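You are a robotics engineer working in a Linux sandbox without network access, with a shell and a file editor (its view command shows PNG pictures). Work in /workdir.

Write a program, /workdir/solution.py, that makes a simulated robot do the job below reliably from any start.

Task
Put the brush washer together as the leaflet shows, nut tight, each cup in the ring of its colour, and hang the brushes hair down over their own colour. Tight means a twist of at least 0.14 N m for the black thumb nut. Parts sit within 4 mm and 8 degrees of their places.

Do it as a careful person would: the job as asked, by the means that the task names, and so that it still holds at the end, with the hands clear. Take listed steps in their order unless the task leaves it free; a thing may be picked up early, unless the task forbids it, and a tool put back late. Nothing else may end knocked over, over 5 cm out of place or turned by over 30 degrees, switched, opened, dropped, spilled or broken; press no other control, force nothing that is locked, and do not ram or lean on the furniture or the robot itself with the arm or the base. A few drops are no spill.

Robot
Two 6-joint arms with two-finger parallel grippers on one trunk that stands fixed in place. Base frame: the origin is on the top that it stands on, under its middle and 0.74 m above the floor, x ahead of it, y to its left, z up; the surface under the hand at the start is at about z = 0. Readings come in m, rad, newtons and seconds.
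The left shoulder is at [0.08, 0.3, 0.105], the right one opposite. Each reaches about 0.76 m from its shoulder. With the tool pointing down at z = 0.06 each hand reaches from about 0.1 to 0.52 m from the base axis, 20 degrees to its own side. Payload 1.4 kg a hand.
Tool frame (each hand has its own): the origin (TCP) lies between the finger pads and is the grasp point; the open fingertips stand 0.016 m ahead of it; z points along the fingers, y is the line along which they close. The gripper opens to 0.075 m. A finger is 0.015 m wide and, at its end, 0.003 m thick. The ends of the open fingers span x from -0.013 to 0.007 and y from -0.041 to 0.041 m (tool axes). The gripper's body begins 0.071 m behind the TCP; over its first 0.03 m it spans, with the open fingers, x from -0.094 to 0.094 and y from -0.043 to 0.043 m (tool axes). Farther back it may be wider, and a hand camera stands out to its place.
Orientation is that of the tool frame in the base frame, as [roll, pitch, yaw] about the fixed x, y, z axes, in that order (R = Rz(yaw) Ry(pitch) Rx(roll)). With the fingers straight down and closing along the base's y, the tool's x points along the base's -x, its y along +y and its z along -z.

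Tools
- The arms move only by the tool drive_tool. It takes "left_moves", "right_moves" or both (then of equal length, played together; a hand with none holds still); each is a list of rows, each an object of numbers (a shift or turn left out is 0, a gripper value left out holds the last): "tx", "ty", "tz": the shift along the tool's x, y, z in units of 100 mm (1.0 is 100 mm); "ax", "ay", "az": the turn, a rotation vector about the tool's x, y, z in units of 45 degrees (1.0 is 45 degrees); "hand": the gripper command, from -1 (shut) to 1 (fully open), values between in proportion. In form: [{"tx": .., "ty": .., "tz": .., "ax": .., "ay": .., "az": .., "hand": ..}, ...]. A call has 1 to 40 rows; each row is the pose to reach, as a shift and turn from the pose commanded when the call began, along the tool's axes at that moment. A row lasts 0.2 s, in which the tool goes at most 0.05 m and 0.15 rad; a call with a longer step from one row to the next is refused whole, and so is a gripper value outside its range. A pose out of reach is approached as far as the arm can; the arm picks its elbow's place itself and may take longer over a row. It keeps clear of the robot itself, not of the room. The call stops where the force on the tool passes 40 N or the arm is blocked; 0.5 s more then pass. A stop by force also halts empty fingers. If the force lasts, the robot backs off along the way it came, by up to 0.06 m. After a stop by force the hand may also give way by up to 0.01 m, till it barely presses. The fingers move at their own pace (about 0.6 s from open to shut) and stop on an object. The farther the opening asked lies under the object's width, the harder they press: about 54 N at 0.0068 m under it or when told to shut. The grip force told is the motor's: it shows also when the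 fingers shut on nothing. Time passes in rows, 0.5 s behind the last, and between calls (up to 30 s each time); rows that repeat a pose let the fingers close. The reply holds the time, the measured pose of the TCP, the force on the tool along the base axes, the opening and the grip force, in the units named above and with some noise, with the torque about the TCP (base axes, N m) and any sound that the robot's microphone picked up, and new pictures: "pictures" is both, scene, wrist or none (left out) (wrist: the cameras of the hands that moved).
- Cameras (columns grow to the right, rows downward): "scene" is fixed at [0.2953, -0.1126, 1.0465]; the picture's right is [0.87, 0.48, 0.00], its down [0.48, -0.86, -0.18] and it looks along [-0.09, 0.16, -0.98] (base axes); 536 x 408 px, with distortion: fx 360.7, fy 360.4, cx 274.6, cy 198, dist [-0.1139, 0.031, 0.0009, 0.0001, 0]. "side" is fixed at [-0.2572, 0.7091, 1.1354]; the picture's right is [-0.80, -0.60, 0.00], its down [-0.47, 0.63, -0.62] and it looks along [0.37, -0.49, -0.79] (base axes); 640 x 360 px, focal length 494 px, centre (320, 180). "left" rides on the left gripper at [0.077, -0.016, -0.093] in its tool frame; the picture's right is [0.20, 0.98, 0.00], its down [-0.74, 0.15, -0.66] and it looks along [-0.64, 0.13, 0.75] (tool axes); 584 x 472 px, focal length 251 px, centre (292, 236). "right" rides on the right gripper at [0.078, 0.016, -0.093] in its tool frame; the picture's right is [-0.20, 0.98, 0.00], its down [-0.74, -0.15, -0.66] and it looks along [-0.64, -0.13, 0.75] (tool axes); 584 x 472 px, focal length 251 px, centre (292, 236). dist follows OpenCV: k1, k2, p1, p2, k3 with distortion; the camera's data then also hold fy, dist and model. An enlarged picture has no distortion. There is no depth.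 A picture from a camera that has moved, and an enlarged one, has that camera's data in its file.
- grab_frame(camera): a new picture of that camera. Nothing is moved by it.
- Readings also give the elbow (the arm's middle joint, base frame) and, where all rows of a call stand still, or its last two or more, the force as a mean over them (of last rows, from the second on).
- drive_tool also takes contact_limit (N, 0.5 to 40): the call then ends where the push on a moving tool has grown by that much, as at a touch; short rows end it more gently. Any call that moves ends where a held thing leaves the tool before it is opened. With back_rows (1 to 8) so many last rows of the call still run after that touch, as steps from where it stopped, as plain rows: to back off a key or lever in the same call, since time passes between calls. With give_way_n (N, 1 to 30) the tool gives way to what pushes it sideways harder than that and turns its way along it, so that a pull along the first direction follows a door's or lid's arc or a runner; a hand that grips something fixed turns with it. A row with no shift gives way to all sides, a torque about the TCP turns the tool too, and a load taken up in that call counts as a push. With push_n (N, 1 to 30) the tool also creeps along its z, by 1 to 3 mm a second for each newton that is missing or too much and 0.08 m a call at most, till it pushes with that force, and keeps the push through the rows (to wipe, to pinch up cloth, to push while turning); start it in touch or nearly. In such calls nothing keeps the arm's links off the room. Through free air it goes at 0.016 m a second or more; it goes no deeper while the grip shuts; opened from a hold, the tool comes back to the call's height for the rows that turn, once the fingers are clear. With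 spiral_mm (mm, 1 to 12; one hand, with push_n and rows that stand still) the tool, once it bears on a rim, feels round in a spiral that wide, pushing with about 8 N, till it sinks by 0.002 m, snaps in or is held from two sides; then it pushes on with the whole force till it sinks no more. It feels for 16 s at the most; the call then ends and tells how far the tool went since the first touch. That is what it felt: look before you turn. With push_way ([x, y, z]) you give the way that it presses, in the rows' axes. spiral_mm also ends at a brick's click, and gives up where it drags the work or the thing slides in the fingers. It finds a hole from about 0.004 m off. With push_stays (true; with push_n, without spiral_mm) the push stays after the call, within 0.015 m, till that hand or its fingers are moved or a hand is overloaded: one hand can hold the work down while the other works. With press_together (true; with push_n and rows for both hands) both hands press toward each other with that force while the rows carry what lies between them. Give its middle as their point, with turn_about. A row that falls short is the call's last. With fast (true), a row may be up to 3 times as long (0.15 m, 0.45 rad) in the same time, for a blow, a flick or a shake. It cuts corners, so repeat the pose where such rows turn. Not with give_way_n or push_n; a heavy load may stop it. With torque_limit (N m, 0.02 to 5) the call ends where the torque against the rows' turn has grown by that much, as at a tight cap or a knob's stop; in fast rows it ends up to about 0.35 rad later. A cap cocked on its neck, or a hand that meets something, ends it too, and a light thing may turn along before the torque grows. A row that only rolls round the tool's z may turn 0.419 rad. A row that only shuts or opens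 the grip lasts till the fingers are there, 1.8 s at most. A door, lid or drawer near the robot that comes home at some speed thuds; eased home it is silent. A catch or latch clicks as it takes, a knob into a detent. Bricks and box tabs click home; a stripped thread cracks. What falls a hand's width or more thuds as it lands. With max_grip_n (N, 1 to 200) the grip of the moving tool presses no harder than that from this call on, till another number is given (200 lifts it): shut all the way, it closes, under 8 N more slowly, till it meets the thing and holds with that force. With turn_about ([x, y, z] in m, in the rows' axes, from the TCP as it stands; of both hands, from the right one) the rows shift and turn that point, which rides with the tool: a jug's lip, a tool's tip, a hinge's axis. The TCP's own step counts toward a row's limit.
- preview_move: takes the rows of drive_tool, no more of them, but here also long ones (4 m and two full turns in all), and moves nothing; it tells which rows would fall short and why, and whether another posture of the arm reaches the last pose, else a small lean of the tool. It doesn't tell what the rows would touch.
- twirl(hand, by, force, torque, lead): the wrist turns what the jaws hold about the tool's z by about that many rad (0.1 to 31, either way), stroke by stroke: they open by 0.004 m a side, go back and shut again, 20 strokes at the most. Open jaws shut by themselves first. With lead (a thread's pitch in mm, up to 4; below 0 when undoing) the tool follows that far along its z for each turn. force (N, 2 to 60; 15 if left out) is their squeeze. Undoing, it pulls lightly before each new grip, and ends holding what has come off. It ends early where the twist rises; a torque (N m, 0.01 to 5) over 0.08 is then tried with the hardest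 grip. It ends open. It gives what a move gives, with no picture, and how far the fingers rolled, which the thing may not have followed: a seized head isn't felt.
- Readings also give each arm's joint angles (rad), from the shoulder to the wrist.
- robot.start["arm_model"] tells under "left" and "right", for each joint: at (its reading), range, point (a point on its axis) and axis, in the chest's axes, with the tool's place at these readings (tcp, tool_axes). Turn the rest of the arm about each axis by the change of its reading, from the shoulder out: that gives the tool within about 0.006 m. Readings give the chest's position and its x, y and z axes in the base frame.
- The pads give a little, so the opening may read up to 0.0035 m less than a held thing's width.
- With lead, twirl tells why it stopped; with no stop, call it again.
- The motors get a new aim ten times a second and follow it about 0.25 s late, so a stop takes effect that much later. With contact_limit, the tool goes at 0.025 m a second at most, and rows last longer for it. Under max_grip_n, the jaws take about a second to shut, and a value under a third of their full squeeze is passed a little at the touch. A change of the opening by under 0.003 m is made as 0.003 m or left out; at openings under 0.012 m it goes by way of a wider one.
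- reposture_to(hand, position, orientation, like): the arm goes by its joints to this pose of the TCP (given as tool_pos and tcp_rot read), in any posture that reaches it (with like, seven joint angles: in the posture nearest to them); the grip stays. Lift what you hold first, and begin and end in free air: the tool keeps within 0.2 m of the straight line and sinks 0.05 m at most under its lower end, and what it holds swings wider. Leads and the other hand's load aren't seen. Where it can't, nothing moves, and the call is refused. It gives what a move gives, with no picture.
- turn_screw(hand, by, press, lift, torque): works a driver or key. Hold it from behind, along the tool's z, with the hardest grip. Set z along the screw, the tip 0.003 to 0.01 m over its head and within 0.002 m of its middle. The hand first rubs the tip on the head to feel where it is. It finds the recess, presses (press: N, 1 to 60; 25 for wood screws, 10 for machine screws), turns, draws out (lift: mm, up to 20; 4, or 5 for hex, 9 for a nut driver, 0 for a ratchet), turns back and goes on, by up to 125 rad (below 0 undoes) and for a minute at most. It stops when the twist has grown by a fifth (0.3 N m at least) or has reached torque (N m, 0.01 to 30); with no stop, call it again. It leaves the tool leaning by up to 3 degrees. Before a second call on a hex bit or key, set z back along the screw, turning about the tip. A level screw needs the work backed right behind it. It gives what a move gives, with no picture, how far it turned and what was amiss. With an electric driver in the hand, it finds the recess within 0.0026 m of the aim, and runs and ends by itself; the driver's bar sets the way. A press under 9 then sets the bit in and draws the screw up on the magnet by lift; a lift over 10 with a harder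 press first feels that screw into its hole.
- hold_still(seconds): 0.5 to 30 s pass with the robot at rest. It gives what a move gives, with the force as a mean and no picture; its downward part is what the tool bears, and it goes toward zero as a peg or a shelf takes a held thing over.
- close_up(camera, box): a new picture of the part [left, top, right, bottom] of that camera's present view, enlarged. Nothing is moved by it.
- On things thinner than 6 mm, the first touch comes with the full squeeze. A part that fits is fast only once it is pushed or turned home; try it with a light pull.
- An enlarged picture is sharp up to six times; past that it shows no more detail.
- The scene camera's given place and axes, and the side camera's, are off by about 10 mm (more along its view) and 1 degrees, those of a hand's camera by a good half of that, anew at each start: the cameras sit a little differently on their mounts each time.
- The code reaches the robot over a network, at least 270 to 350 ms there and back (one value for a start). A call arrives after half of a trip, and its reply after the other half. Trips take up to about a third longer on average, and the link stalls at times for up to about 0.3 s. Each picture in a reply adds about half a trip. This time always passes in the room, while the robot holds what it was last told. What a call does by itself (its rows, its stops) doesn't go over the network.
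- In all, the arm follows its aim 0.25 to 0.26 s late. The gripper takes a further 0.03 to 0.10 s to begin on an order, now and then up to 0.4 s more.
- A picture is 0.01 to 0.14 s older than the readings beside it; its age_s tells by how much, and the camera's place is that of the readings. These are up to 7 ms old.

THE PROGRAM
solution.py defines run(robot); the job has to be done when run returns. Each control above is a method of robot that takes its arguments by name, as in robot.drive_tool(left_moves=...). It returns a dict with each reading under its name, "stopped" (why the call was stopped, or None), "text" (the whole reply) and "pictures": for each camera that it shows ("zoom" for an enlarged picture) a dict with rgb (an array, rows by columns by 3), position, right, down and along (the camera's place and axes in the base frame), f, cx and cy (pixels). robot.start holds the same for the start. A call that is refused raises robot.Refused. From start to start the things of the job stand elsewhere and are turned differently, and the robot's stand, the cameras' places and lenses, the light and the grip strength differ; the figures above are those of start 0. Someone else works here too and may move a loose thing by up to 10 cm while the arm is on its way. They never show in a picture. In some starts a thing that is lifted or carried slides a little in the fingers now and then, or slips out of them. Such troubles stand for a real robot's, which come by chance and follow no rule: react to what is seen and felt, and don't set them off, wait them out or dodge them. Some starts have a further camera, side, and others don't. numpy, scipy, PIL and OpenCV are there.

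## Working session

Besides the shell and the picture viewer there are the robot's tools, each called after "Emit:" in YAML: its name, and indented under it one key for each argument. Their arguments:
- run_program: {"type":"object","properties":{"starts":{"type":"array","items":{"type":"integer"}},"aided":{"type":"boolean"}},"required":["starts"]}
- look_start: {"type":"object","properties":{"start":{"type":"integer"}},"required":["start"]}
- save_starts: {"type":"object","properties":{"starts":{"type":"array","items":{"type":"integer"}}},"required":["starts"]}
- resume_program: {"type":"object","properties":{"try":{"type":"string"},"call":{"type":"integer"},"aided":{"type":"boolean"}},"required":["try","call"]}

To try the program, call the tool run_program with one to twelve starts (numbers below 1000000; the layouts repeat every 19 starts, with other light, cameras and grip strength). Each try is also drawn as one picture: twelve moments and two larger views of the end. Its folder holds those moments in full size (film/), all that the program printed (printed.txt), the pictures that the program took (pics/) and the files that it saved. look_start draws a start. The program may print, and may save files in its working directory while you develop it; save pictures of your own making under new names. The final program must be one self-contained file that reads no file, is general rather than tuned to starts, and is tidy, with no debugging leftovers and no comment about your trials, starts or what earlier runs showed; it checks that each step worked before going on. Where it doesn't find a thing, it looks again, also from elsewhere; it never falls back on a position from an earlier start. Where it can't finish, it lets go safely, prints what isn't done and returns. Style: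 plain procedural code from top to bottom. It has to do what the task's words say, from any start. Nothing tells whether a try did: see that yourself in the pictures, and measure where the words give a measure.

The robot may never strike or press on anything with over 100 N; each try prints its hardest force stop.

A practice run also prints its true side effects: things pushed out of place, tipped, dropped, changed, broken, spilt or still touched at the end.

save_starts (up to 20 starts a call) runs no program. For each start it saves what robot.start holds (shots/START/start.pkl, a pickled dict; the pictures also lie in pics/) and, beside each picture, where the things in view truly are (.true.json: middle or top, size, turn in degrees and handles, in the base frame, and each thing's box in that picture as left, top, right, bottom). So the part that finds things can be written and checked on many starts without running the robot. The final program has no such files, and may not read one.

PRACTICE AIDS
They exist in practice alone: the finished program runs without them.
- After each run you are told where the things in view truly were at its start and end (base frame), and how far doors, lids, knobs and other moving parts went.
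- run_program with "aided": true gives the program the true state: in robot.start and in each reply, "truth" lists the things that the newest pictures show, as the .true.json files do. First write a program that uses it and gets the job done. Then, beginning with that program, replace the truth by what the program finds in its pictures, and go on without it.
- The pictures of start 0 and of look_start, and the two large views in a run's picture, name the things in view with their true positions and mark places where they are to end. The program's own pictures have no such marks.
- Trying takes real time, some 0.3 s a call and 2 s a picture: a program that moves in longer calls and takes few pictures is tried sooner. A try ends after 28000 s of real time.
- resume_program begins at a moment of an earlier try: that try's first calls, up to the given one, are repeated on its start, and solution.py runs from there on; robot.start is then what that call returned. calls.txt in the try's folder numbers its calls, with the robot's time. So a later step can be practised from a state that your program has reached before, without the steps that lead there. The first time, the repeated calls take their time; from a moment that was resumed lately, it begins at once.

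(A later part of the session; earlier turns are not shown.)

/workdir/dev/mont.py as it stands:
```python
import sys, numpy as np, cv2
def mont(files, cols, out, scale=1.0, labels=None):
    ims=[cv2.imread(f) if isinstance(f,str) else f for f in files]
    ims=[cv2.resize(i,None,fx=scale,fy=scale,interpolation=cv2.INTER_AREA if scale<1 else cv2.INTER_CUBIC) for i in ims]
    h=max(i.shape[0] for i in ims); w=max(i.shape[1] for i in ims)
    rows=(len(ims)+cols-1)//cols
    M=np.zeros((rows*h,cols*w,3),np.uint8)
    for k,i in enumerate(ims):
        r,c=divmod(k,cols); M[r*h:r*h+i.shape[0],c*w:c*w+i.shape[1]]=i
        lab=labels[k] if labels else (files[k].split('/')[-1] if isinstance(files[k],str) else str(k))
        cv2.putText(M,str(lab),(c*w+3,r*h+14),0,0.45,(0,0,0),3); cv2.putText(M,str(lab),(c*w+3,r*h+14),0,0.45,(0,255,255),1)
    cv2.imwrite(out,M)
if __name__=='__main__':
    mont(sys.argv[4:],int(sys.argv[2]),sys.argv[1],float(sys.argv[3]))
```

View /workdir/runs/023_start3/film.png

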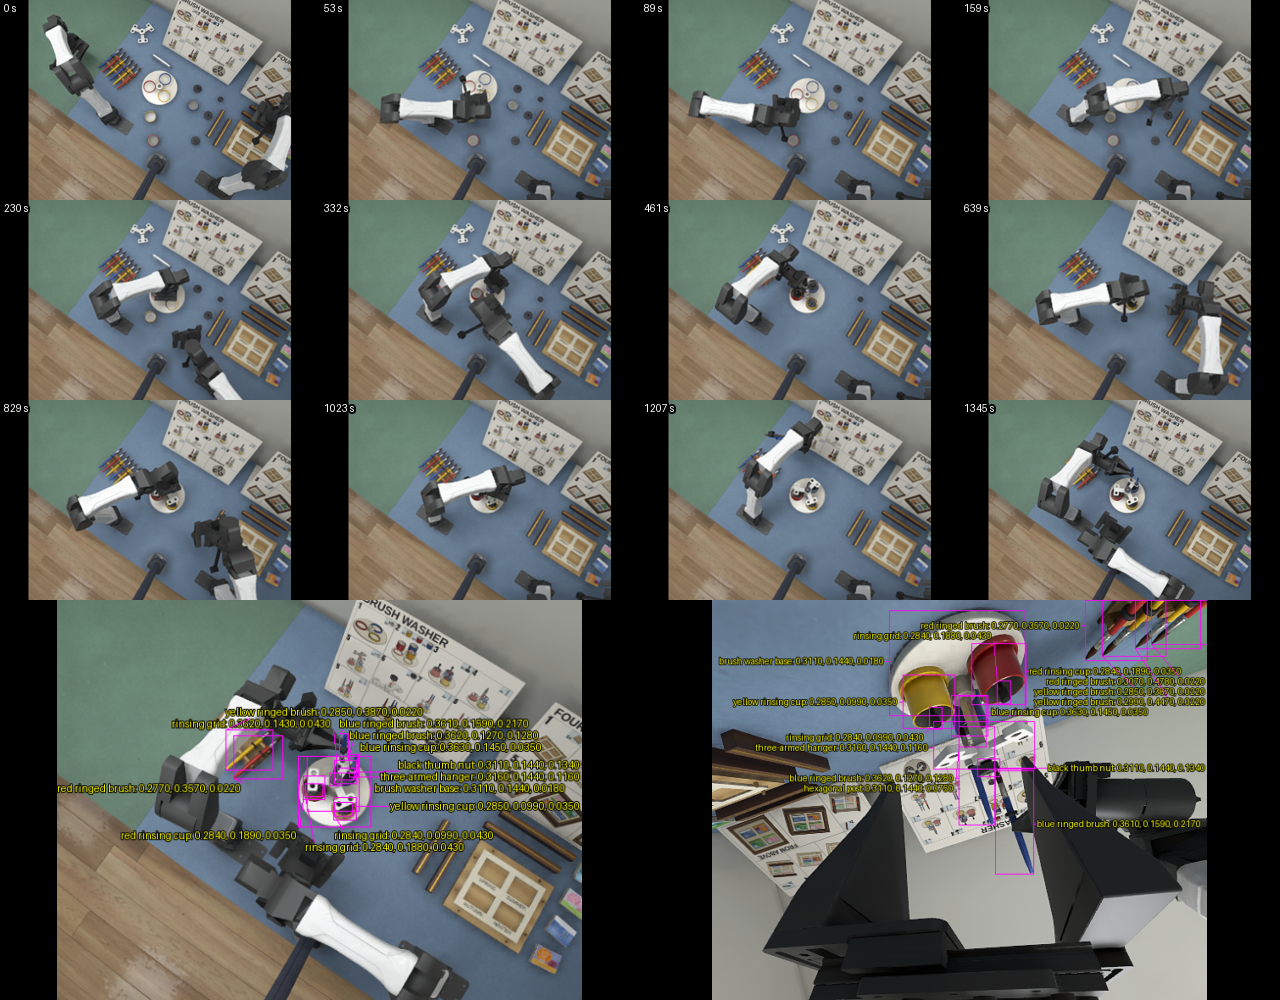

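```bash
cd /workdir/runs; grep -n "TROUBLE\|blocked\|lowered\|twist\|solve" 023_start3/log.txt | cut -c1-150 | awk 'NR<16 || /TROUBLE/ || /lowered/ || /twist/' ; grep -A40 "MARK fit in the first blue" 023_start3/log.txt | grep -v "route\|MARK hold" | cut -c1-170 | tail -50; ls 023_start0/v*trouble* 023_start3/v*trouble*
```

```text
3:[19 38s cpu15] solve left 1 0.11 [ 0.  -0.  -0.1 -0.5 -0.9  0.5] [-2.   1.9  0.8] [-0.   0.  -0.  -0.  -0.1 -0.1] [325.6 198.5]
4:[21 41s cpu15] solve left 2 0.96 [ 0.  -0.3 -0.3  0.3 -1.   2.3] [-0.   0.8 -2.5] [ 0.1  0.2 -0.2 -0.6 -0.2 -0.2] [325.  198.8]
5:[23 45s cpu16] solve left 3 3.25 [ 0.  -0.3  0.9 -0.4 -1.3  2.3] [1.6 1.7 3. ] [-0.2 -0.8 -0.1 -2.7 -0.1  0.3] [325.  198.9]
7:[25 53s cpu16] solve left 4 4.13 [ 0.  -0.4  1.1 -0.6 -1.1  2.5] [1.3 1.  3.6] [-0.7 -0.7 -0.8 -1.1 -0.8  0.3] [324.4 197.4]
9:[27 59s cpu16] solve left 5 35.95 [ 0.   4.3 -6.4  1.5 -2.4  2.1] [-16.6   4.5 -11.8] [-2.4 -3.7 -6.2  1.8 -1.3  2.2] [312.7 177.4]
10:[27 59s cpu16] TROUBLE base the views of the base do not agree
12:[35 78s cpu18] solve left 1 0.10 [ 0.  -0.  -0.1 -0.5 -0.8  0.7] [-2.1  1.5  0.4] [-0.   0.  -0.  -0.  -0.1 -0. ] [309.4 141. ]
13:[37 84s cpu18] solve left 2 0.54 [ 0.  -0.1  0.3 -0.6 -1.1  2.1] [-1.   1.2  1.3] [ 0.7  0.4  0.1 -0.4  1.3  0.4] [309.5 142.9]
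15:[39 88s cpu18] solve left 3 2.54 [ 0.  -0.3 -0.5  0.9 -1.4  3.1] [ 1.7  1.2 -3.5] [ 0.7  0.1  0.2 -1.6  0.9  0.2] [309.1 142.8]
17:[41 97s cpu18] solve left 4 3.15 [ 0.  -0.4  1.3 -0.7 -1.3  3. ] [1.9 1.2 3.3] [-0.7  1.1 -0.2 -0.8 -0.   0.9] [309.  141.8]
19:[43 102s cpu19] solve left 5 3.97 [ 0.  -0.2  0.9 -0.3 -1.2  2.6] [2.  1.3 2. ] [-0.3  1.1 -0.8 -1.1 -0.3  0.3] [309.3 142.2]
22:[51 122s cpu20] solve right 1 0.09 [-0.  -0.1 -0.2 -1.9  0.1 -0.2] [-7.6 -0.1  0.1] [ 0.   0.  -0.  -0.1  0.   0. ] [310.7 144.6]
23:[53 126s cpu20] solve right 2 0.94 [ 0.   0.   0.5 -2.7 -0.1  0.5] [-8.1 -0.2  3.9] [ 0.1  0.5  0.4 -1.4  0.3  0.3] [312.7 145.8]
24:[55 131s cpu20] solve right 3 1.44 [-0.  -0.   0.8 -3.   0.4  0.2] [-8.  -0.9  4.2] [ 0.3  0.7  0.8 -0.9  0.2 -0.1] [310.8 145.9]
25:[57 137s cpu21] solve right 4 3.02 [-0.   0.6  0.5 -3.4  0.5  0. ] [-10.6  -1.3   6. ] [ 0.7  0.4 -0.5  0.   0.6 -0.3] [309.3 147.3]
45:[77 192s cpu24] lowered blue cup [-0.7 -0.4  1.5] [ 1.2 -0.4  5.7]
64:[97 236s cpu27] lowered red cup [1.4 0.  1.7] [ 0.5 -1.8  7.2]
87:[122 282s cpu31] lowered yellow cup [ 0.2  1.6 -0.9] [-2.  -0.4  4.1]
107:[145 330s cpu34] lowered grid for the blue cup [-0.6 -0.2 -0.2] [1.  1.1 4.6]
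125:[167 374s cpu38] lowered grid for the red cup [-0.8  0.4  1.3] [-0.6  0.8  6.6]
143:[189 424s cpu41] lowered grid for the yellow cup [-0.8  0.   0.2] [-0.1 -1.   5.9]
161:[214 480s cpu45] lowered post [ 0.4 -0.1  0. ] [-0.6  2.2  4.6]
196:[265 577s cpu48] TROUBLE hanger the hanger does not go into its seat
225:[308 652s cpu52] TROUBLE hanger the hanger does not go into its seat
254:[350 724s cpu54] TROUBLE hanger the hanger does not go into its seat
280:[381 790s cpu60] lowered hanger [0.7 0.9 0.3] [-0.4  1.6  1.7]
299:[404 833s cpu64] lowered nut [-0.5 -0.6  0.2] [-0.1 -0.4  2. ]
331:[489 1082s cpu67] TROUBLE first blue brush the base is not where it was
337:[497 1118s cpu71] TROUBLE first blue brush the base is not where it was
343:[514 1161s cpu76] TROUBLE first blue brush the base is not where it was
369:[550 1263s cpu96] twist 7.20
370:[554 1270s cpu96] lowered first blue brush [ 0.  -1.8  2.3] [1.4 0.2 1.6]
380:[570 1313s cpu98] TROUBLE second blue brush the base is not where it was
386:[576 1344s cpu101] TROUBLE second blue brush the base is not where it was
[478 1046s cpu65] MARK fit in the first blue brush
[480 1053s cpu66] seen first blue brush 0.96 moved [-4.9  0.4 -4.7] [ 1.1  0.  -0. ] err[-2.3  0.3 -3.5] tilt90
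[483 1059s cpu66] gripped first blue brush left 9.50 [-1.4  1.2  1.  -0.4 -0.1  0.1] tilt/lean [28.9  0. ]
[485 1062s cpu66] held first blue brush 1 0.98 [-0.8  0.  -1.2  0.2 -0.4  0. ] rel[-0.1 -1.4 -4.5] tilt90 mytilt 88.42
[487 1076s cpu67] watcher 128 0.78 [ 1.2 -0.   1.4  1.3 -0.3  0.4]
[489 1082s cpu67] TROUBLE first blue brush the base is not where it was
[489 1082s cpu67] MARK fit in the first blue brush
[495 1112s cpu70] watcher 129 0.79 [ 1.3 -0.2  1.7  1.1 -0.3  0.5]
[497 1118s cpu71] TROUBLE first blue brush the base is not where it was
[497 1118s cpu71] MARK fit in the first blue brush
[512 1155s cpu76] watcher 119 0.80 [ 1.3 -0.1  1.7  1.  -0.4  1. ]
[514 1161s cpu76] TROUBLE first blue brush the base is not where it was
[514 1161s cpu76] MARK fit in the first blue brush
[527 1180s cpu91] relay first blue brush 0.06 [466.9 -26.6   9.5] [-1.  -0.3  0. ]
[531 1216s cpu91] laid first blue brush [ 3.4  1.2 -4.2 -0.4  0.6 -0.3]
[534 1220s cpu92] seen first blue brush 0.98 moved [-2.1  6.6  6.9] [-2.9 -2.1 -0. ] err[-3.3 -3.1  3.1] tilt94
[534 1220s cpu92] MARK fit in the first blue brush
[536 1229s cpu93] seen first blue brush 0.94 moved [2.5 3.  1.6] [-0.3 -0.2  0. ] err[-0.7 -0.4  4.3] tilt94
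[539 1236s cpu93] gripped first blue brush left 9.80 [ 1.4  1.  -0.9  0.2 -0.  -0.2] tilt/lean [-40.3  -0. ]
[541 1239s cpu93] held first blue brush 1 0.72 [ 0.8 -0.2  4.7 -0.5 -0.8 -0. ] rel[-1.2 -0.2  5.3] tilt94 mytilt 93.67
[542 1247s cpu94] watcher 134 0.62 [ 1.2  0.3  1.2  1.3 -0.3  1.4]
[544 1253s cpu94] seen base 0.75 moved [ 0.6  0.7 -2.2] [-0.  -0.1  0.6] err[-1.2 -1.1 -2.2] tilt0
[545 1253s cpu94] watched 0.76 [ 0.3  0.5  2.  -0.2  0.6 -0.8]
[545 1253s cpu95] held first blue brush 2 0.63 [-0.2  0.1 -0.1  0.1  0.1 -0. ] rel[-1.1 -0.6  4.4] tilt1 mytilt 0.86
[545 1253s cpu95] checked hanger 2 0.85 [-1.  -1.  -0.2 -6.7] rel[-1.  -1.  -0.3] tilt0
[545 1253s cpu95] over first blue brush [ -0.6   6.5 -14.4   0.4   0.8  -5.9]
[547 1257s cpu95] seen base 0.73 moved [-1.1 -0.1 -0.1] [-0.  -0.1 -0.7] err[-2.3 -1.2 -2.3] tilt0
[548 1257s cpu96] watched 0.74 [ 1.7  0.6  1.9 -0.3  0.6 -0.2]
[548 1257s cpu96] held first blue brush 2 0.60 [-0.5  0.1 -0.1  0.1  0.4 -0. ] rel[-0.8 -1.6  4.6] tilt1 mytilt 0.48
[548 1257s cpu96] checked hanger 2 0.84 [ 0.2 -0.1 -0.   0.2] rel[-0.9 -1.1 -0.3] tilt0
[548 1257s cpu96] over first blue brush [-1.3 -0.3 -0.7 -0.3  0.4 -0.6]
[550 1263s cpu96] twist 7.20
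[554 1270s cpu96] lowered first blue brush [ 0.  -1.8  2.3] [1.4 0.2 1.6]
[558 1273s cpu97] watched 0.80 [ 2.8 -1.   1.1 -0.2  0.5 -0.1]
[558 1273s cpu97] checked first blue brush 2 0.85 [-0.7 -0.7 -1.1  0.9] rel[ 0.5 -1.   0.4] tilt1
[558 1273s cpu97] MARK fit in the second blue brush
[561 1286s cpu97] seen second blue brush 0.93 moved [-3.8  1.1 -0.5] [ 0.8  0.2 -0. ] err[0.8 1.7 0. ] tilt90
[564 1293s cpu97] gripped second blue brush left 10.10 [ 0.7  0.3 -0.  -0.1  0.2  0.3] tilt/lean [-19.2  -0. ]
[566 1295s cpu97] held second blue brush 1 0.80 [ 1.  -0.1  0.2 -0.2 -0.3 -0. ] rel[ 3.8 -0.9  3.4] tilt90 mytilt 89.45
[568 1307s cpu98] watcher 139 0.69 [ 1.1 -0.   1.7  0.9 -0.2  0.8]
[570 1313s cpu98] TROUBLE second blue brush the base is not where it was
[570 1313s cpu98] MARK fit in the second blue brush
[574 1336s cpu100] watcher 130 0.68 [ 1.6  0.4  1.3  1.3 -0.8  1.5]
[576 1344s cpu101] TROUBLE second blue brush the base is not where it was
[576 1344s cpu101] END too many troubles
[576 1344s cpu101] finished
023_start0/v0100_trouble.jpg
023_start0/v0381_trouble.jpg
023_start0/v0387_trouble.jpg
023_start0/v0404_trouble.jpg
023_start0/v0420_trouble.jpg
023_start0/v0431_trouble.jpg
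023_start0/v0446_trouble.jpg
023_start0/v0461_trouble.jpg
023_start0/v0476_trouble.jpg
023_start3/v0027_trouble.jpg
023_start3/v0265_trouble.jpg
023_start3/v0308_trouble.jpg
023_start3/v0350_trouble.jpg
023_start3/v0489_trouble.jpg
023_start3/v0497_trouble.jpg
023_start3/v0514_trouble.jpg
023_start3/v0570_trouble.jpg
023_start3/v0576_trouble.jpg
```

```bash
cd /workdir/runs; python3 ../dev/mont.py /tmp/m.png 3 0.85 023_start0/v0381_trouble.jpg 023_start0/v0387_trouble.jpg 023_start3/v0489_trouble.jpg 023_start3/v0570_trouble.jpg 023_start3/v0545_held0*.jpg 023_start3/v0545_held1*.jpg; sed -n '162,281p' 023_start3/log.txt | grep -v "route\|MARK hold\|watche" | cut -c1-150 | awk '!/blocked/ || (++n%4==1)'
```

```text
[218 484s cpu45] checked post 2 0.70 [ 0.2 -0.6  0.1  0.2] rel[ 0.2 -0.4  0.1] tilt0
[218 484s cpu46] MARK fit in the hanger
[222 498s cpu46] seen hanger 0.94 moved [-3.1  5.7  0.4] [ 0.4  0.3 -0.2] err[0.9 1.  0.4] tilt0
[225 504s cpu46] gripped hanger left 33.90 [ 1.3  0.2  1.1  0.1  0.1 -0. ] tilt/lean [-31.9   0.5]
[227 507s cpu46] held hanger 1 0.96 [-0.  -0.1 -0.   0.1 -0.2  0.2] rel[ 3.3 -0.7  0.4] tilt1 mytilt 1.03
[230 524s cpu47] seen base 0.91 moved [0.8 3.  0.7] [-0.1  0.3 -0.5] err[-0.2  1.1  0.8] tilt0
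[231 524s cpu47] held hanger 2 0.38 [ 0.2 -0.1  0.4 -0.8  0.2  0.7] rel[-0.4 -0.9  0.8] tilt1 mytilt 0.39
[231 524s cpu47] checked post 2 0.78 [ 0.4 -0.7  0.6 -0.5] rel[ 0.6 -0.7  0.6] tilt0
[231 524s cpu47] over hanger [  3.5   3.  -12.7  -0.5  -0.3  -0.6]
[233 527s cpu47] seen base 0.87 moved [0.1 0.2 0.2] [0.  0.3 0.3] err[-0.   1.4  1. ] tilt0
[234 527s cpu48] held hanger 2 0.33 [ 0.9  0.   0.2 -0.6 -0.4  0.6] rel[ 0.3 -0.5  0.8] tilt0 mytilt 0.17
[234 527s cpu48] checked post 2 0.77 [0.  0.2 0.  0.5] rel[ 0.7 -0.4  0.6] tilt0
[234 527s cpu48] over hanger [ 1.6  0.4  2.1 -0.4 -0.8  0.8]
[236 532s cpu48] blocked hanger 8.00 [ 1.3  0.1 18.9] [-0.1 -0.7  5.6]
[244 544s cpu48] blocked hanger 8.00 [ 0.9  0.8 16.5] [-0.8 -1.1  5.5]
[252 556s cpu48] blocked hanger 8.00 [ 1.6 -1.2 18.9] [-1.3  0.3  5.9]
[260 569s cpu48] blocked hanger 8.00 [ 2.   2.1 18.4] [-1.4 -1.1  5.8]
[265 577s cpu48] TROUBLE hanger the hanger does not go into its seat
[265 577s cpu48] MARK fit in the hanger
[269 593s cpu49] seen base 0.89 moved [-0.3 -0.4 -0.2] [-0.1  0.  -0.2] err[-0.3  1.   0.8] tilt0
[270 593s cpu50] held hanger 2 0.39 [ 3.3  0.2 -0.7 -0.4 -0.4  0.2] rel[1.8 0.7 0.4] tilt0 mytilt 0.36
[270 593s cpu50] checked post 2 0.81 [-0.2 -0.2 -0.1 -0.3] rel[ 0.5 -0.5  0.6] tilt0
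[270 593s cpu50] over hanger [  1.3   0.1 -12.5  -0.2  -0.9  -0.5]
[276 601s cpu50] seen base 0.88 moved [-0.3 -0.2  0.4] [-0.   0.1  0. ] err[-0.6  0.8  1.2] tilt0
[277 601s cpu51] held hanger 2 0.32 [-0.8 -0.3  0.8 -0.4 -0.6  2.2] rel[-1.2 -0.8  0.8] tilt1 mytilt 0.53
[277 601s cpu52] checked post 2 0.80 [-0.1  0.1 -0.3 -0. ] rel[ 0.6 -0.3  0.3] tilt0
[277 601s cpu52] over hanger [ 0.6 -0.1  1.3 -0.4 -0.3  0. ]
[281 610s cpu52] blocked hanger 8.00 [ 2.2 -3.2 19. ] [-0.6 -1.1  5.9]
[289 622s cpu52] blocked hanger 8.00 [ 2.6 -2.7 18.8] [-0.7 -2.3  6.7]
[297 635s cpu52] blocked hanger 8.00 [ 5.  -1.9 19.1] [ 0.  -0.2  6.5]
[305 648s cpu52] blocked hanger 8.00 [ 0.9 -3.4 18.8] [-0.2 -0.5  5. ]
[308 652s cpu52] TROUBLE hanger the hanger does not go into its seat
[308 652s cpu52] MARK fit in the hanger
[313 669s cpu52] seen base 0.89 moved [ 0.6  0.8 -0.1] [-0.1 -0.  -0. ] err[0.  1.6 1. ] tilt0
[314 669s cpu53] held hanger 2 0.35 [-0.3 -0.2  0.6 -0.5  0.1  1. ] rel[-0.9 -0.6  1.5] tilt0 mytilt 0.99
[314 669s cpu53] checked post 2 0.79 [-0.  -0.1  0.3 -0.1] rel[ 0.6 -0.5  0.6] tilt0
[314 669s cpu53] over hanger [  2.    0.9 -13.2  -0.1  -1.1  -0.2]
[318 675s cpu53] seen base 0.84 moved [-1.1 -1.7  0.5] [ 0.   0.1 -0.1] err[-1.  -0.1  1.5] tilt0
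[319 675s cpu54] held hanger 2 0.33 [-0.3 -0.2  0.7  0.2  0.4 -1.9] rel[-0.9 -1.1  1.5] tilt1 mytilt 0.56
[319 675s cpu54] checked post 2 0.82 [ 0.1  0.2 -0.4  0.1] rel[ 0.7 -0.2  0.3] tilt0
[319 675s cpu54] over hanger [ 0.6 -1.4  1.4 -0.2 -0.1  0.1]
[325 686s cpu54] blocked hanger 8.00 [ 0.7 -0.1 16.7] [1.2 0.3 4.5]
[333 698s cpu54] blocked hanger 8.00 [ 2.1 -0.1 16.7] [-0.8 -1.2  5.7]
[341 710s cpu54] blocked hanger 8.00 [ 0.5  0.9 17.8] [ 0.4 -0.5  5.6]
[349 723s cpu54] blocked hanger 8.00 [ 5.1 -1.  18.9] [-0.3  0.   5.1]
[350 724s cpu54] TROUBLE hanger the hanger does not go into its seat
[350 724s cpu55] MARK fit in the hanger
[351 732s cpu55] relay hanger 0.66 [240.1 -29.9   0.1] [-0. -0.  1.]
[355 743s cpu56] laid hanger [-7.2 -0.6 -2.   0.1 -1.1 -0.1]
[358 747s cpu56] seen hanger 0.93 moved [ 3.1 -8.5  5.6] [-1.1 -1.1 21.7] err[-1.7 -2.2  5.7] tilt0
[358 747s cpu56] MARK fit in the hanger
[360 752s cpu57] seen hanger 0.96 moved [-1.7  1.1 -0. ] [-0.1  0.5 -0.3] err[-3.3 -1.1  5.7] tilt0
[363 759s cpu57] gripped hanger left 29.70 [-0.6  1.  -0.2 -0.1 -0.2 -0.4] tilt/lean [-15.6   0.4]
[365 761s cpu57] held hanger 1 0.94 [ 0.9  0.   0.  -0.3 -0.3  0.3] rel[-1.3 -0.4  4.6] tilt1 mytilt 1.29
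[368 772s cpu58] seen base 0.81 moved [ 1.8 -1.7 -1.5] [-0.4 -0.2  0.2] err[ 0.7 -1.7 -0. ] tilt0
[369 772s cpu59] held hanger 2 0.85 [ 0.1 -0.  -0.1  0.1  0.1  0.1] rel[0.7 1.6 0.5] tilt1 mytilt 0.96
[369 772s cpu59] checked post 2 0.64 [-0.3  0.1  0.1 -0. ] rel[0.  0.3 0.4] tilt0
[369 772s cpu59] over hanger [ -0.7   3.  -15.1   0.8   0.5  -0.1]
[373 777s cpu59] seen base 0.78 moved [-0.5 -1.   0.1] [ 0.  -0.2 -0.5] err[ 0.2 -2.6  0. ] tilt0
[374 777s cpu60] held hanger 2 0.89 [ 0.1  0.  -0.2 -0.  -0.1 -0. ] rel[0.7 1.5 0.8] tilt1 mytilt 0.52
[374 777s cpu60] checked post 2 0.62 [-0.2 -0.1  0.1 -0.2] rel[-0.4  0.2  0.5] tilt0
[374 777s cpu60] over hanger [ 0.9  0.5  0.7  0.5 -0.2 -0.6]
[381 790s cpu60] lowered hanger [0.7 0.9 0.3] [-0.4  1.6  1.7]
```

View /tmp/m.png

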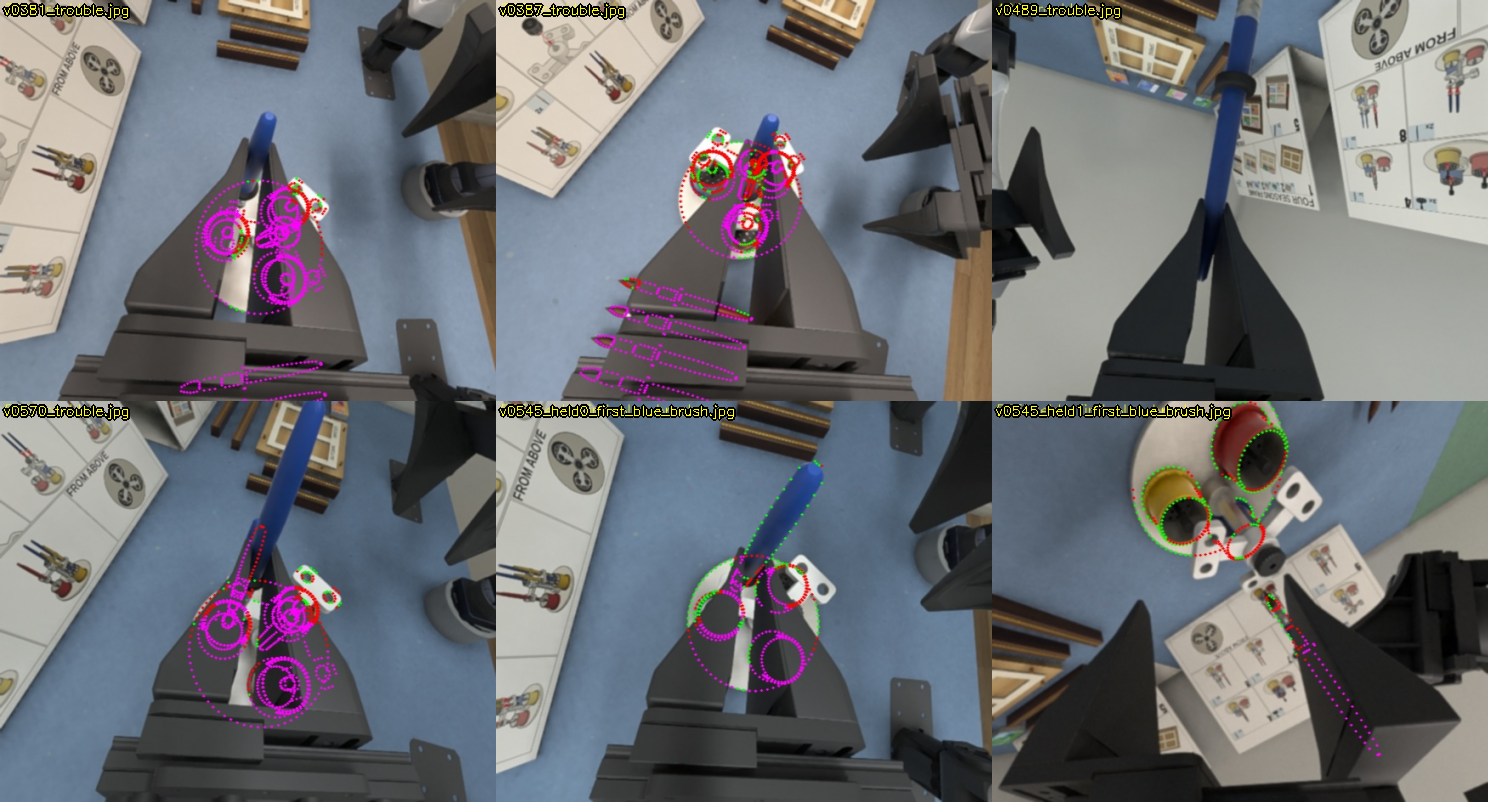

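```bash
cd /workdir/runs/023_start3; python3 ../../dev/mont.py /tmp/m.png 3 0.85 v0222_seen* v0227_held0* v0231_held0* v0231_held1* v0358_seen* v0369_held0*; python3 - <<'E'
import json
for l in open('truth.txt'):
    n,T=json.loads(l)
    if 220<=n<=236 or 350<=n<=360:
        for t in T:
            if 'hanger' in t['name']: print(n,t['centre'],t['yaw'],t['tilt'],t['handles'][0])
E
grep -A14 "^228 " replies.txt | cut -c1-200 | head -40
```

```text
220 [0.535, 0.46, 0.01] 9.0 0 [0.536, 0.456, 0.014]
221 [0.535, 0.46, 0.01] 9.0 0 [0.536, 0.456, 0.014]
222 [0.535, 0.46, 0.01] 9.0 0 [0.536, 0.456, 0.014]
223 [0.535, 0.46, 0.01] 9.0 0 [0.536, 0.456, 0.014]
224 [0.535, 0.46, 0.01] 9.0 0 [0.536, 0.456, 0.014]
225 [0.535, 0.461, 0.01] 9.0 0 [0.536, 0.457, 0.014]
226 [0.533, 0.462, 0.069] 9.0 1 [0.533, 0.458, 0.074]
227 [0.533, 0.462, 0.07] 9.0 1 [0.533, 0.458, 0.074]
228 [0.306, 0.144, 0.165] 52.0 1 [0.309, 0.141, 0.169]
229 [0.306, 0.144, 0.165] 52.0 1 [0.309, 0.141, 0.17]
230 [0.306, 0.144, 0.165] 52.0 1 [0.309, 0.141, 0.17]
231 [0.306, 0.144, 0.166] 52.0 1 [0.309, 0.141, 0.17]
232 [0.308, 0.147, 0.151] 51.0 0 [0.311, 0.144, 0.155]
233 [0.308, 0.147, 0.151] 51.0 0 [0.311, 0.144, 0.155]
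234 [0.308, 0.147, 0.151] 51.0 0 [0.311, 0.144, 0.155]
235 [0.309, 0.148, 0.138] 52.0 1 [0.313, 0.145, 0.142]
236 [0.312, 0.148, 0.135] 52.0 3 [0.315, 0.145, 0.139]
350 [0.308, 0.146, 0.161] 52.0 1 [0.311, 0.143, 0.166]
351 [0.308, 0.146, 0.162] 52.0 1 [0.311, 0.143, 0.166]
352 [0.307, 0.146, 0.162] 52.0 1 [0.311, 0.143, 0.166]
353 [0.244, -0.024, 0.066] -29.0 2 [0.242, -0.028, 0.07]
354 [0.242, -0.023, 0.014] -30.0 2 [0.24, -0.028, 0.018]
355 [0.247, -0.032, 0.01] -30.0 0 [0.245, -0.036, 0.014]
356 [0.247, -0.032, 0.01] -30.0 0 [0.245, -0.036, 0.014]
357 [0.247, -0.032, 0.01] -30.0 0 [0.245, -0.036, 0.014]
358 [0.247, -0.032, 0.01] -30.0 0 [0.245, -0.036, 0.014]
359 [0.247, -0.032, 0.01] -30.0 0 [0.245, -0.036, 0.014]
360 [0.247, -0.032, 0.01] -30.0 0 [0.245, -0.036, 0.014]
228 drive_tool {'left_moves': 35} 
 clock: 516.1
left_tool_pos: [0.3033, 0.1368, 0.1858]
left_tcp_rot: [-3.117, 0.571, -2.709]
left_ft_force: [-0.6, 0.6, -2.6]
left_moment: [-0.05, 0.01, 0.01]
left_width: 0.0297
left_finger_force: 29.0
left_joint angles: [0.752, -0.079, 0.0, 1.679, 1.278, 2.084, 1.108]
left_elbow: [0.0599, 0.2999, 0.368]
right_tool_pos: [0.2051, -0.4843, 0.2211]
right_tcp_rot: [3.14, 0.492, 2.245]
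right_ft_force: [0.8, -0.1, 1.2]
right_moment: [0.0, -0.02, -0.03]
right_width: 0.0749
```

View /tmp/m.png

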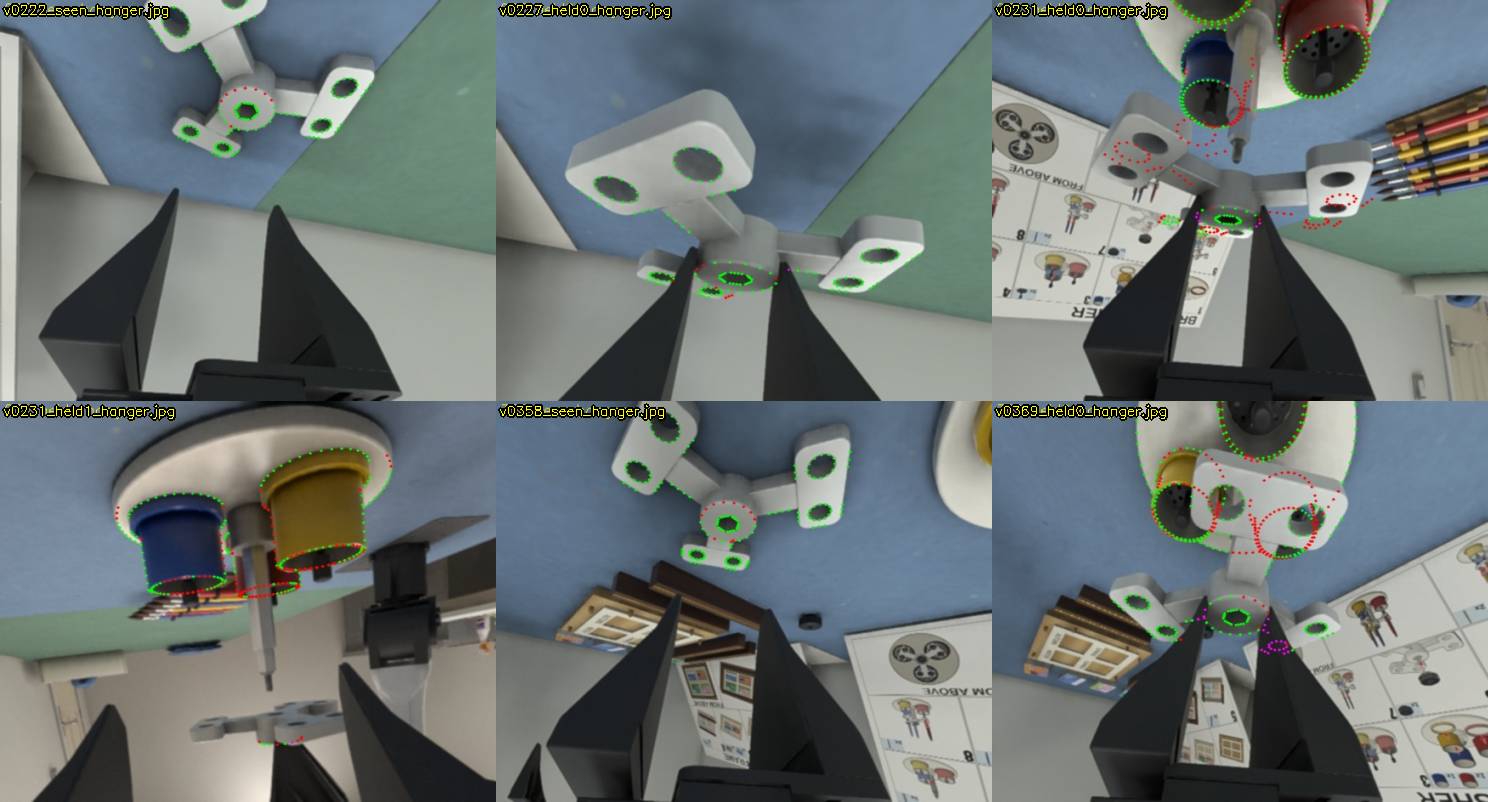

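```bash
cd /workdir/runs; grep "red cup" 023_start0/log.txt | grep -v grid | cut -c1-150; grep -h "gripped hanger\|gripped post" 0*/log.txt | cut -c1-120; grep -A12 "^9[2-9] drive" 023_start0/replies.txt | grep "drive\|right_tool\|right_joint\|right_ft" | head -30; cat ../dev/p8.py; cat ../dev/p4.py | head -30
```

```text
[67 147s cpu20] MARK fit in the red cup
[71 159s cpu20] seen red cup 0.84 moved [-0.5 -2.7 -2.2] [-0.  -0.1  0. ] err[-4.2 -9.  -2.7] tilt0
[74 166s cpu20] gripped red cup right 53.20 [ 0.9 -0.7  0.8  0.3 -0.1  0.1] tilt/lean [-24.   -0.1]
[76 168s cpu20] held red cup 1 0.79 [-1.3 -0.4 -0.8 -0.2 -0.1 -0. ] rel[-2.4 -4.5 -2. ] tilt1 mytilt 1.00
[76 168s cpu20] MARK holding red cup
[80 180s cpu21] held red cup 2 0.43 [ 0.1 -0.1  0.9  0.2 -1.7  0. ] rel[1.2 0.8 1.3] tilt1 mytilt 1.36
[80 180s cpu21] over red cup [ -0.4  -0.  -14.5  -1.3  -0.2  -0.1]
[83 183s cpu22] held red cup 2 0.45 [ 0.2  0.   0.5 -0.  -1.4  0. ] rel[2.2 1.1 1.6] tilt2 mytilt 1.62
[83 183s cpu22] over red cup [-0.1 -2.2 -0.7 -1.6  0.1  0.3]
[90 191s cpu23] held red cup 2 0.52 [-0.3 -0.  -1.   0.1  2.8 -0. ] rel[0.9 0.5 0.2] tilt4 mytilt 3.13
[90 191s cpu23] over red cup [0.4 2.8 3.8 3.1 0.1 0.2]
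[97 198s cpu23] held red cup 2 0.47 [ 0.1  0.1  0.9  0.1 -2.1  0. ] rel[1.8 0.8 0.9] tilt1 mytilt 2.22
[97 198s cpu24] over red cup [ 0.9 -1.4 -2.1 -2.2  0.2 -0.1]
[100 203s cpu24] TROUBLE red cup the red cup does not come to rest over its seat
[100 203s cpu24] MARK fit in the red cup
[101 210s cpu24] MARK holding red cup
[106 219s cpu24] held red cup 2 0.46 [-0.4  0.  -1.  -0.1  1.9 -0. ] rel[1.6 1.  1.1] tilt4 mytilt 2.45
[106 219s cpu24] over red cup [  2.8   3.1 -10.    2.4  -0.7  -0.3]
[115 229s cpu25] held red cup 2 0.46 [-0.1 -0.3  2.   0.2  1.2 -0. ] rel[2.  0.6 2.1] tilt4 mytilt 1.03
[115 229s cpu25] over red cup [ 0.  -0.4 -6.2  0.9 -0.5  0.1]
[124 238s cpu26] held red cup 2 0.41 [-0.1  0.4  0.   0.1  0.3 -0. ] rel[1.3 0.3 2.9] tilt3 mytilt 0.68
[124 238s cpu26] over red cup [-0.3  1.8  1.9  0.6 -0.3  0.4]
[125 241s cpu26] lowered red cup [-1.4  1.6  2.5] [2.2 0.7 5.1]
[129 245s cpu26] checked red cup 2 0.79 [ 0.5 -0.2  0.1  0.4] rel[ 0.8  0.6 -0. ] tilt0
[176 356s cpu10] gripped post 17.50 [-0.2 -0.1  0.2 -0.2  0.2 -0.3]
[66 193s cpu41] gripped post 17.30 [-0.4 -0.1  1.  -0.1  0.2  0.2]
[93 258s cpu44] gripped hanger 34.20 [-1.   0.9 -0.4 -0.2  0.  -0.3]
[50 122s cpu24] gripped post 17.10 [ 0.3  0.4 -0.2 -0.   0.2  0. ]
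[78 182s cpu27] gripped hanger 33.90 [ 0.9  0.1  0.3  0.1 -0.2  0.1]
[50 126s cpu24] gripped post 17.40 [ 2.2 -0.7  2.7  0.2  0.6  0.1]
[262 571s cpu85] gripped post left 17.50 [-0.  -1.1  1.   0.2 -0.1 -0. ] tilt/lean [20. -0.]
[229 477s cpu40] gripped post left 17.40 [ 0.1  0.2 -0.5 -0.1  0.3  0.3] tilt/lean [20.1 -0.1]
[257 539s cpu45] gripped hanger left 34.20 [ 1.1  0.2  1.1  0.2  0.2 -0.4] tilt/lean [-16.3   0.2]
[199 450s cpu42] gripped post left 17.50 [ 0.7 -0.9  1.4 -0.1  0.2  0.2] tilt/lean [30.  -0.5]
[225 504s cpu46] gripped hanger left 33.90 [ 1.3  0.2  1.1  0.1  0.1 -0. ] tilt/lean [-31.9   0.5]
[363 759s cpu57] gripped hanger left 29.70 [-0.6  1.  -0.2 -0.1 -0.2 -0.4] tilt/lean [-15.6   0.4]
92 drive_tool {'right_moves': 3} 
right_tool_pos: [0.2776, 0.1558, 0.0754]
right_ft_force: [0.6, 0.2, -0.5]
93 drive_tool {'right_moves': 1} 
right_tool_pos: [0.2783, 0.154, 0.0707]
right_ft_force: [-0.9, -1.6, -1.7]
94 drive_tool {'right_moves': 2} 
right_tool_pos: [0.28, 0.1563, 0.0819]
right_ft_force: [-0.4, -2.4, -1.3]
95 drive_tool {'right_moves': 2} 
right_tool_pos: [0.2788, 0.1558, 0.0745]
right_ft_force: [0.9, 1.1, 0.1]
98 drive_tool {'right_moves': 1} 
right_tool_pos: [0.2796, 0.1574, 0.0774]
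right_ft_force: [-1.3, -2.6, -1.3]
99 drive_tool {'right_moves': 1} 
right_tool_pos: [0.2812, 0.155, 0.0773]
right_ft_force: [-2.1, -4.8, -2.0]
from p4 import *
for s in map(int,sys.argv[1:]):
    setup(s); out=[]; t0=time.time()
    for n,t in THINGS.items():
        if not t['host']: continue
        S=seat_of(n); sc,h,g=best_grasp(n,t['pose'],S)
        if h is None:
            sc,h,g=best_grasp(n,t['pose'],None); out.append(f'[{t["kind"]} relay {sc*99:.0f}]')
        else:
            T=t['pose']@np.linalg.inv(g); out.append(f'{t["kind"][0]}{h[0].upper()}{sc*99:.0f}'+(f'({np.arcsin(T[2,0])/DEG:.0f},{np.arcsin(T[2,1])/DEG:.0f})' if t['kind']=='brush' else ''))
        t.update(pose=S,seated=True)
    print(s,' '.join(out),'%.0fs'%(time.time()-t0),flush=True)
from lib import *
import lib
exec(open('/workdir/src/6_job.py').read(),lib.__dict__)
from lib import *
lib.dev_note=lambda *a,**k: None
class R: start=pickle.load(open('/workdir/shots/0/start.pkl','rb'))
LX=[.52,.50,.52,.545,.505,.50,.535,.56,.53,.55,.535,.525]
def setup(s):
    THINGS.clear(); start_up(R); TR=truths(s)
    for h in HANDS: ARMS[h]['q']=RESTS[h]
    for n,t in THINGS.items():
        k=next((k for k,u in TR.items() if (u['kind'],u['colour'])==(t['kind'],t['colour'])),None)
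        if k: t['pose']=TR.pop(k)['pose']
    THINGS['leaflet']['pose']=frame(p=[LX[s] if s<12 else .53,0,0]); note_rack(); note_area()
if __name__=='__main__':
  for s in map(int,sys.argv[1:]):
    setup(s)
    for n,t in THINGS.items():
        if not t['host']: continue
        S=seat_of(n)
        if t['kind']=='brush':
            poses,tilts=grasp_poses('brush',t['pose']); G=np.linalg.inv(poses)@t['pose']
            pick=rating('left',poses,(0,.025,HOVER),.024,[n])
            seat=[np.array([best_seat_pose(h,n,S,g)[0] for g in G]) for h in HANDS]
            f=lambda a:' '.join(''.join('.' if x<=0 else str(min(9,int(x*10))) for x in r) for r in a.reshape(2,-1,2).transpose(0,2,1).reshape(4,-1))
            print(s,n,(S[:2,3]*1000).round(),'cam to', ['handle' if g[0,2]>0 else 'tip' for g in G[[14,48]]]); print('  pick ',f(pick)); print('  left ',f(seat[0])); print('  right',f(seat[1]))
        t.update(pose=S,seated=True)
```

```bash
cd /workdir/runs/023_start0; python3 ../../dev/mont.py /tmp/m.png 3 0.85 v0076_held0* v0080_held0* v0080_held1* v0097_held0* v0097_held1* v0129_check0*; grep -B1 -A3 "^\[\(78\|79\|80\|82\|83\) " log.txt | cut -c1-150 | head -20
```

```text
[77 174s cpu20] route left 2 2
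[79 180s cpu21] seen base 0.84 moved [-0.3  0.3  1. ] [ 0.1  0.  -0.1] err[-2.6 -3.   0.6] tilt0
[80 180s cpu21] watched 0.90 [ 1.2  2.3 -4.   0.5  0.4  0.1]
[80 180s cpu21] held red cup 2 0.43 [ 0.1 -0.1  0.9  0.2 -1.7  0. ] rel[1.2 0.8 1.3] tilt1 mytilt 1.36
[80 180s cpu21] over red cup [ -0.4  -0.  -14.5  -1.3  -0.2  -0.1]
[82 183s cpu21] seen base 0.83 moved [-0.3 -0.1  0.1] [-0.  0. -0.] err[-2.9 -3.2  0.7] tilt0
[83 183s cpu21] watched 0.86 [ 1.4  2.4 -4.1  0.5  0.4  0.1]
[83 183s cpu22] held red cup 2 0.45 [ 0.2  0.   0.5 -0.  -1.4  0. ] rel[2.2 1.1 1.6] tilt2 mytilt 1.62
[83 183s cpu22] over red cup [-0.1 -2.2 -0.7 -1.6  0.1  0.3]
[89 191s cpu22] seen base 0.83 moved [-0.1  0.4  0.6] [0.  0.1 0.1] err[-3.  -2.8  1.3] tilt0
[90 191s cpu22] watched 0.85 [ 1.7  1.9 -4.7  0.5  0.3  0.1]
[90 191s cpu23] held red cup 2 0.52 [-0.3 -0.  -1.   0.1  2.8 -0. ] rel[0.9 0.5 0.2] tilt4 mytilt 3.13
```

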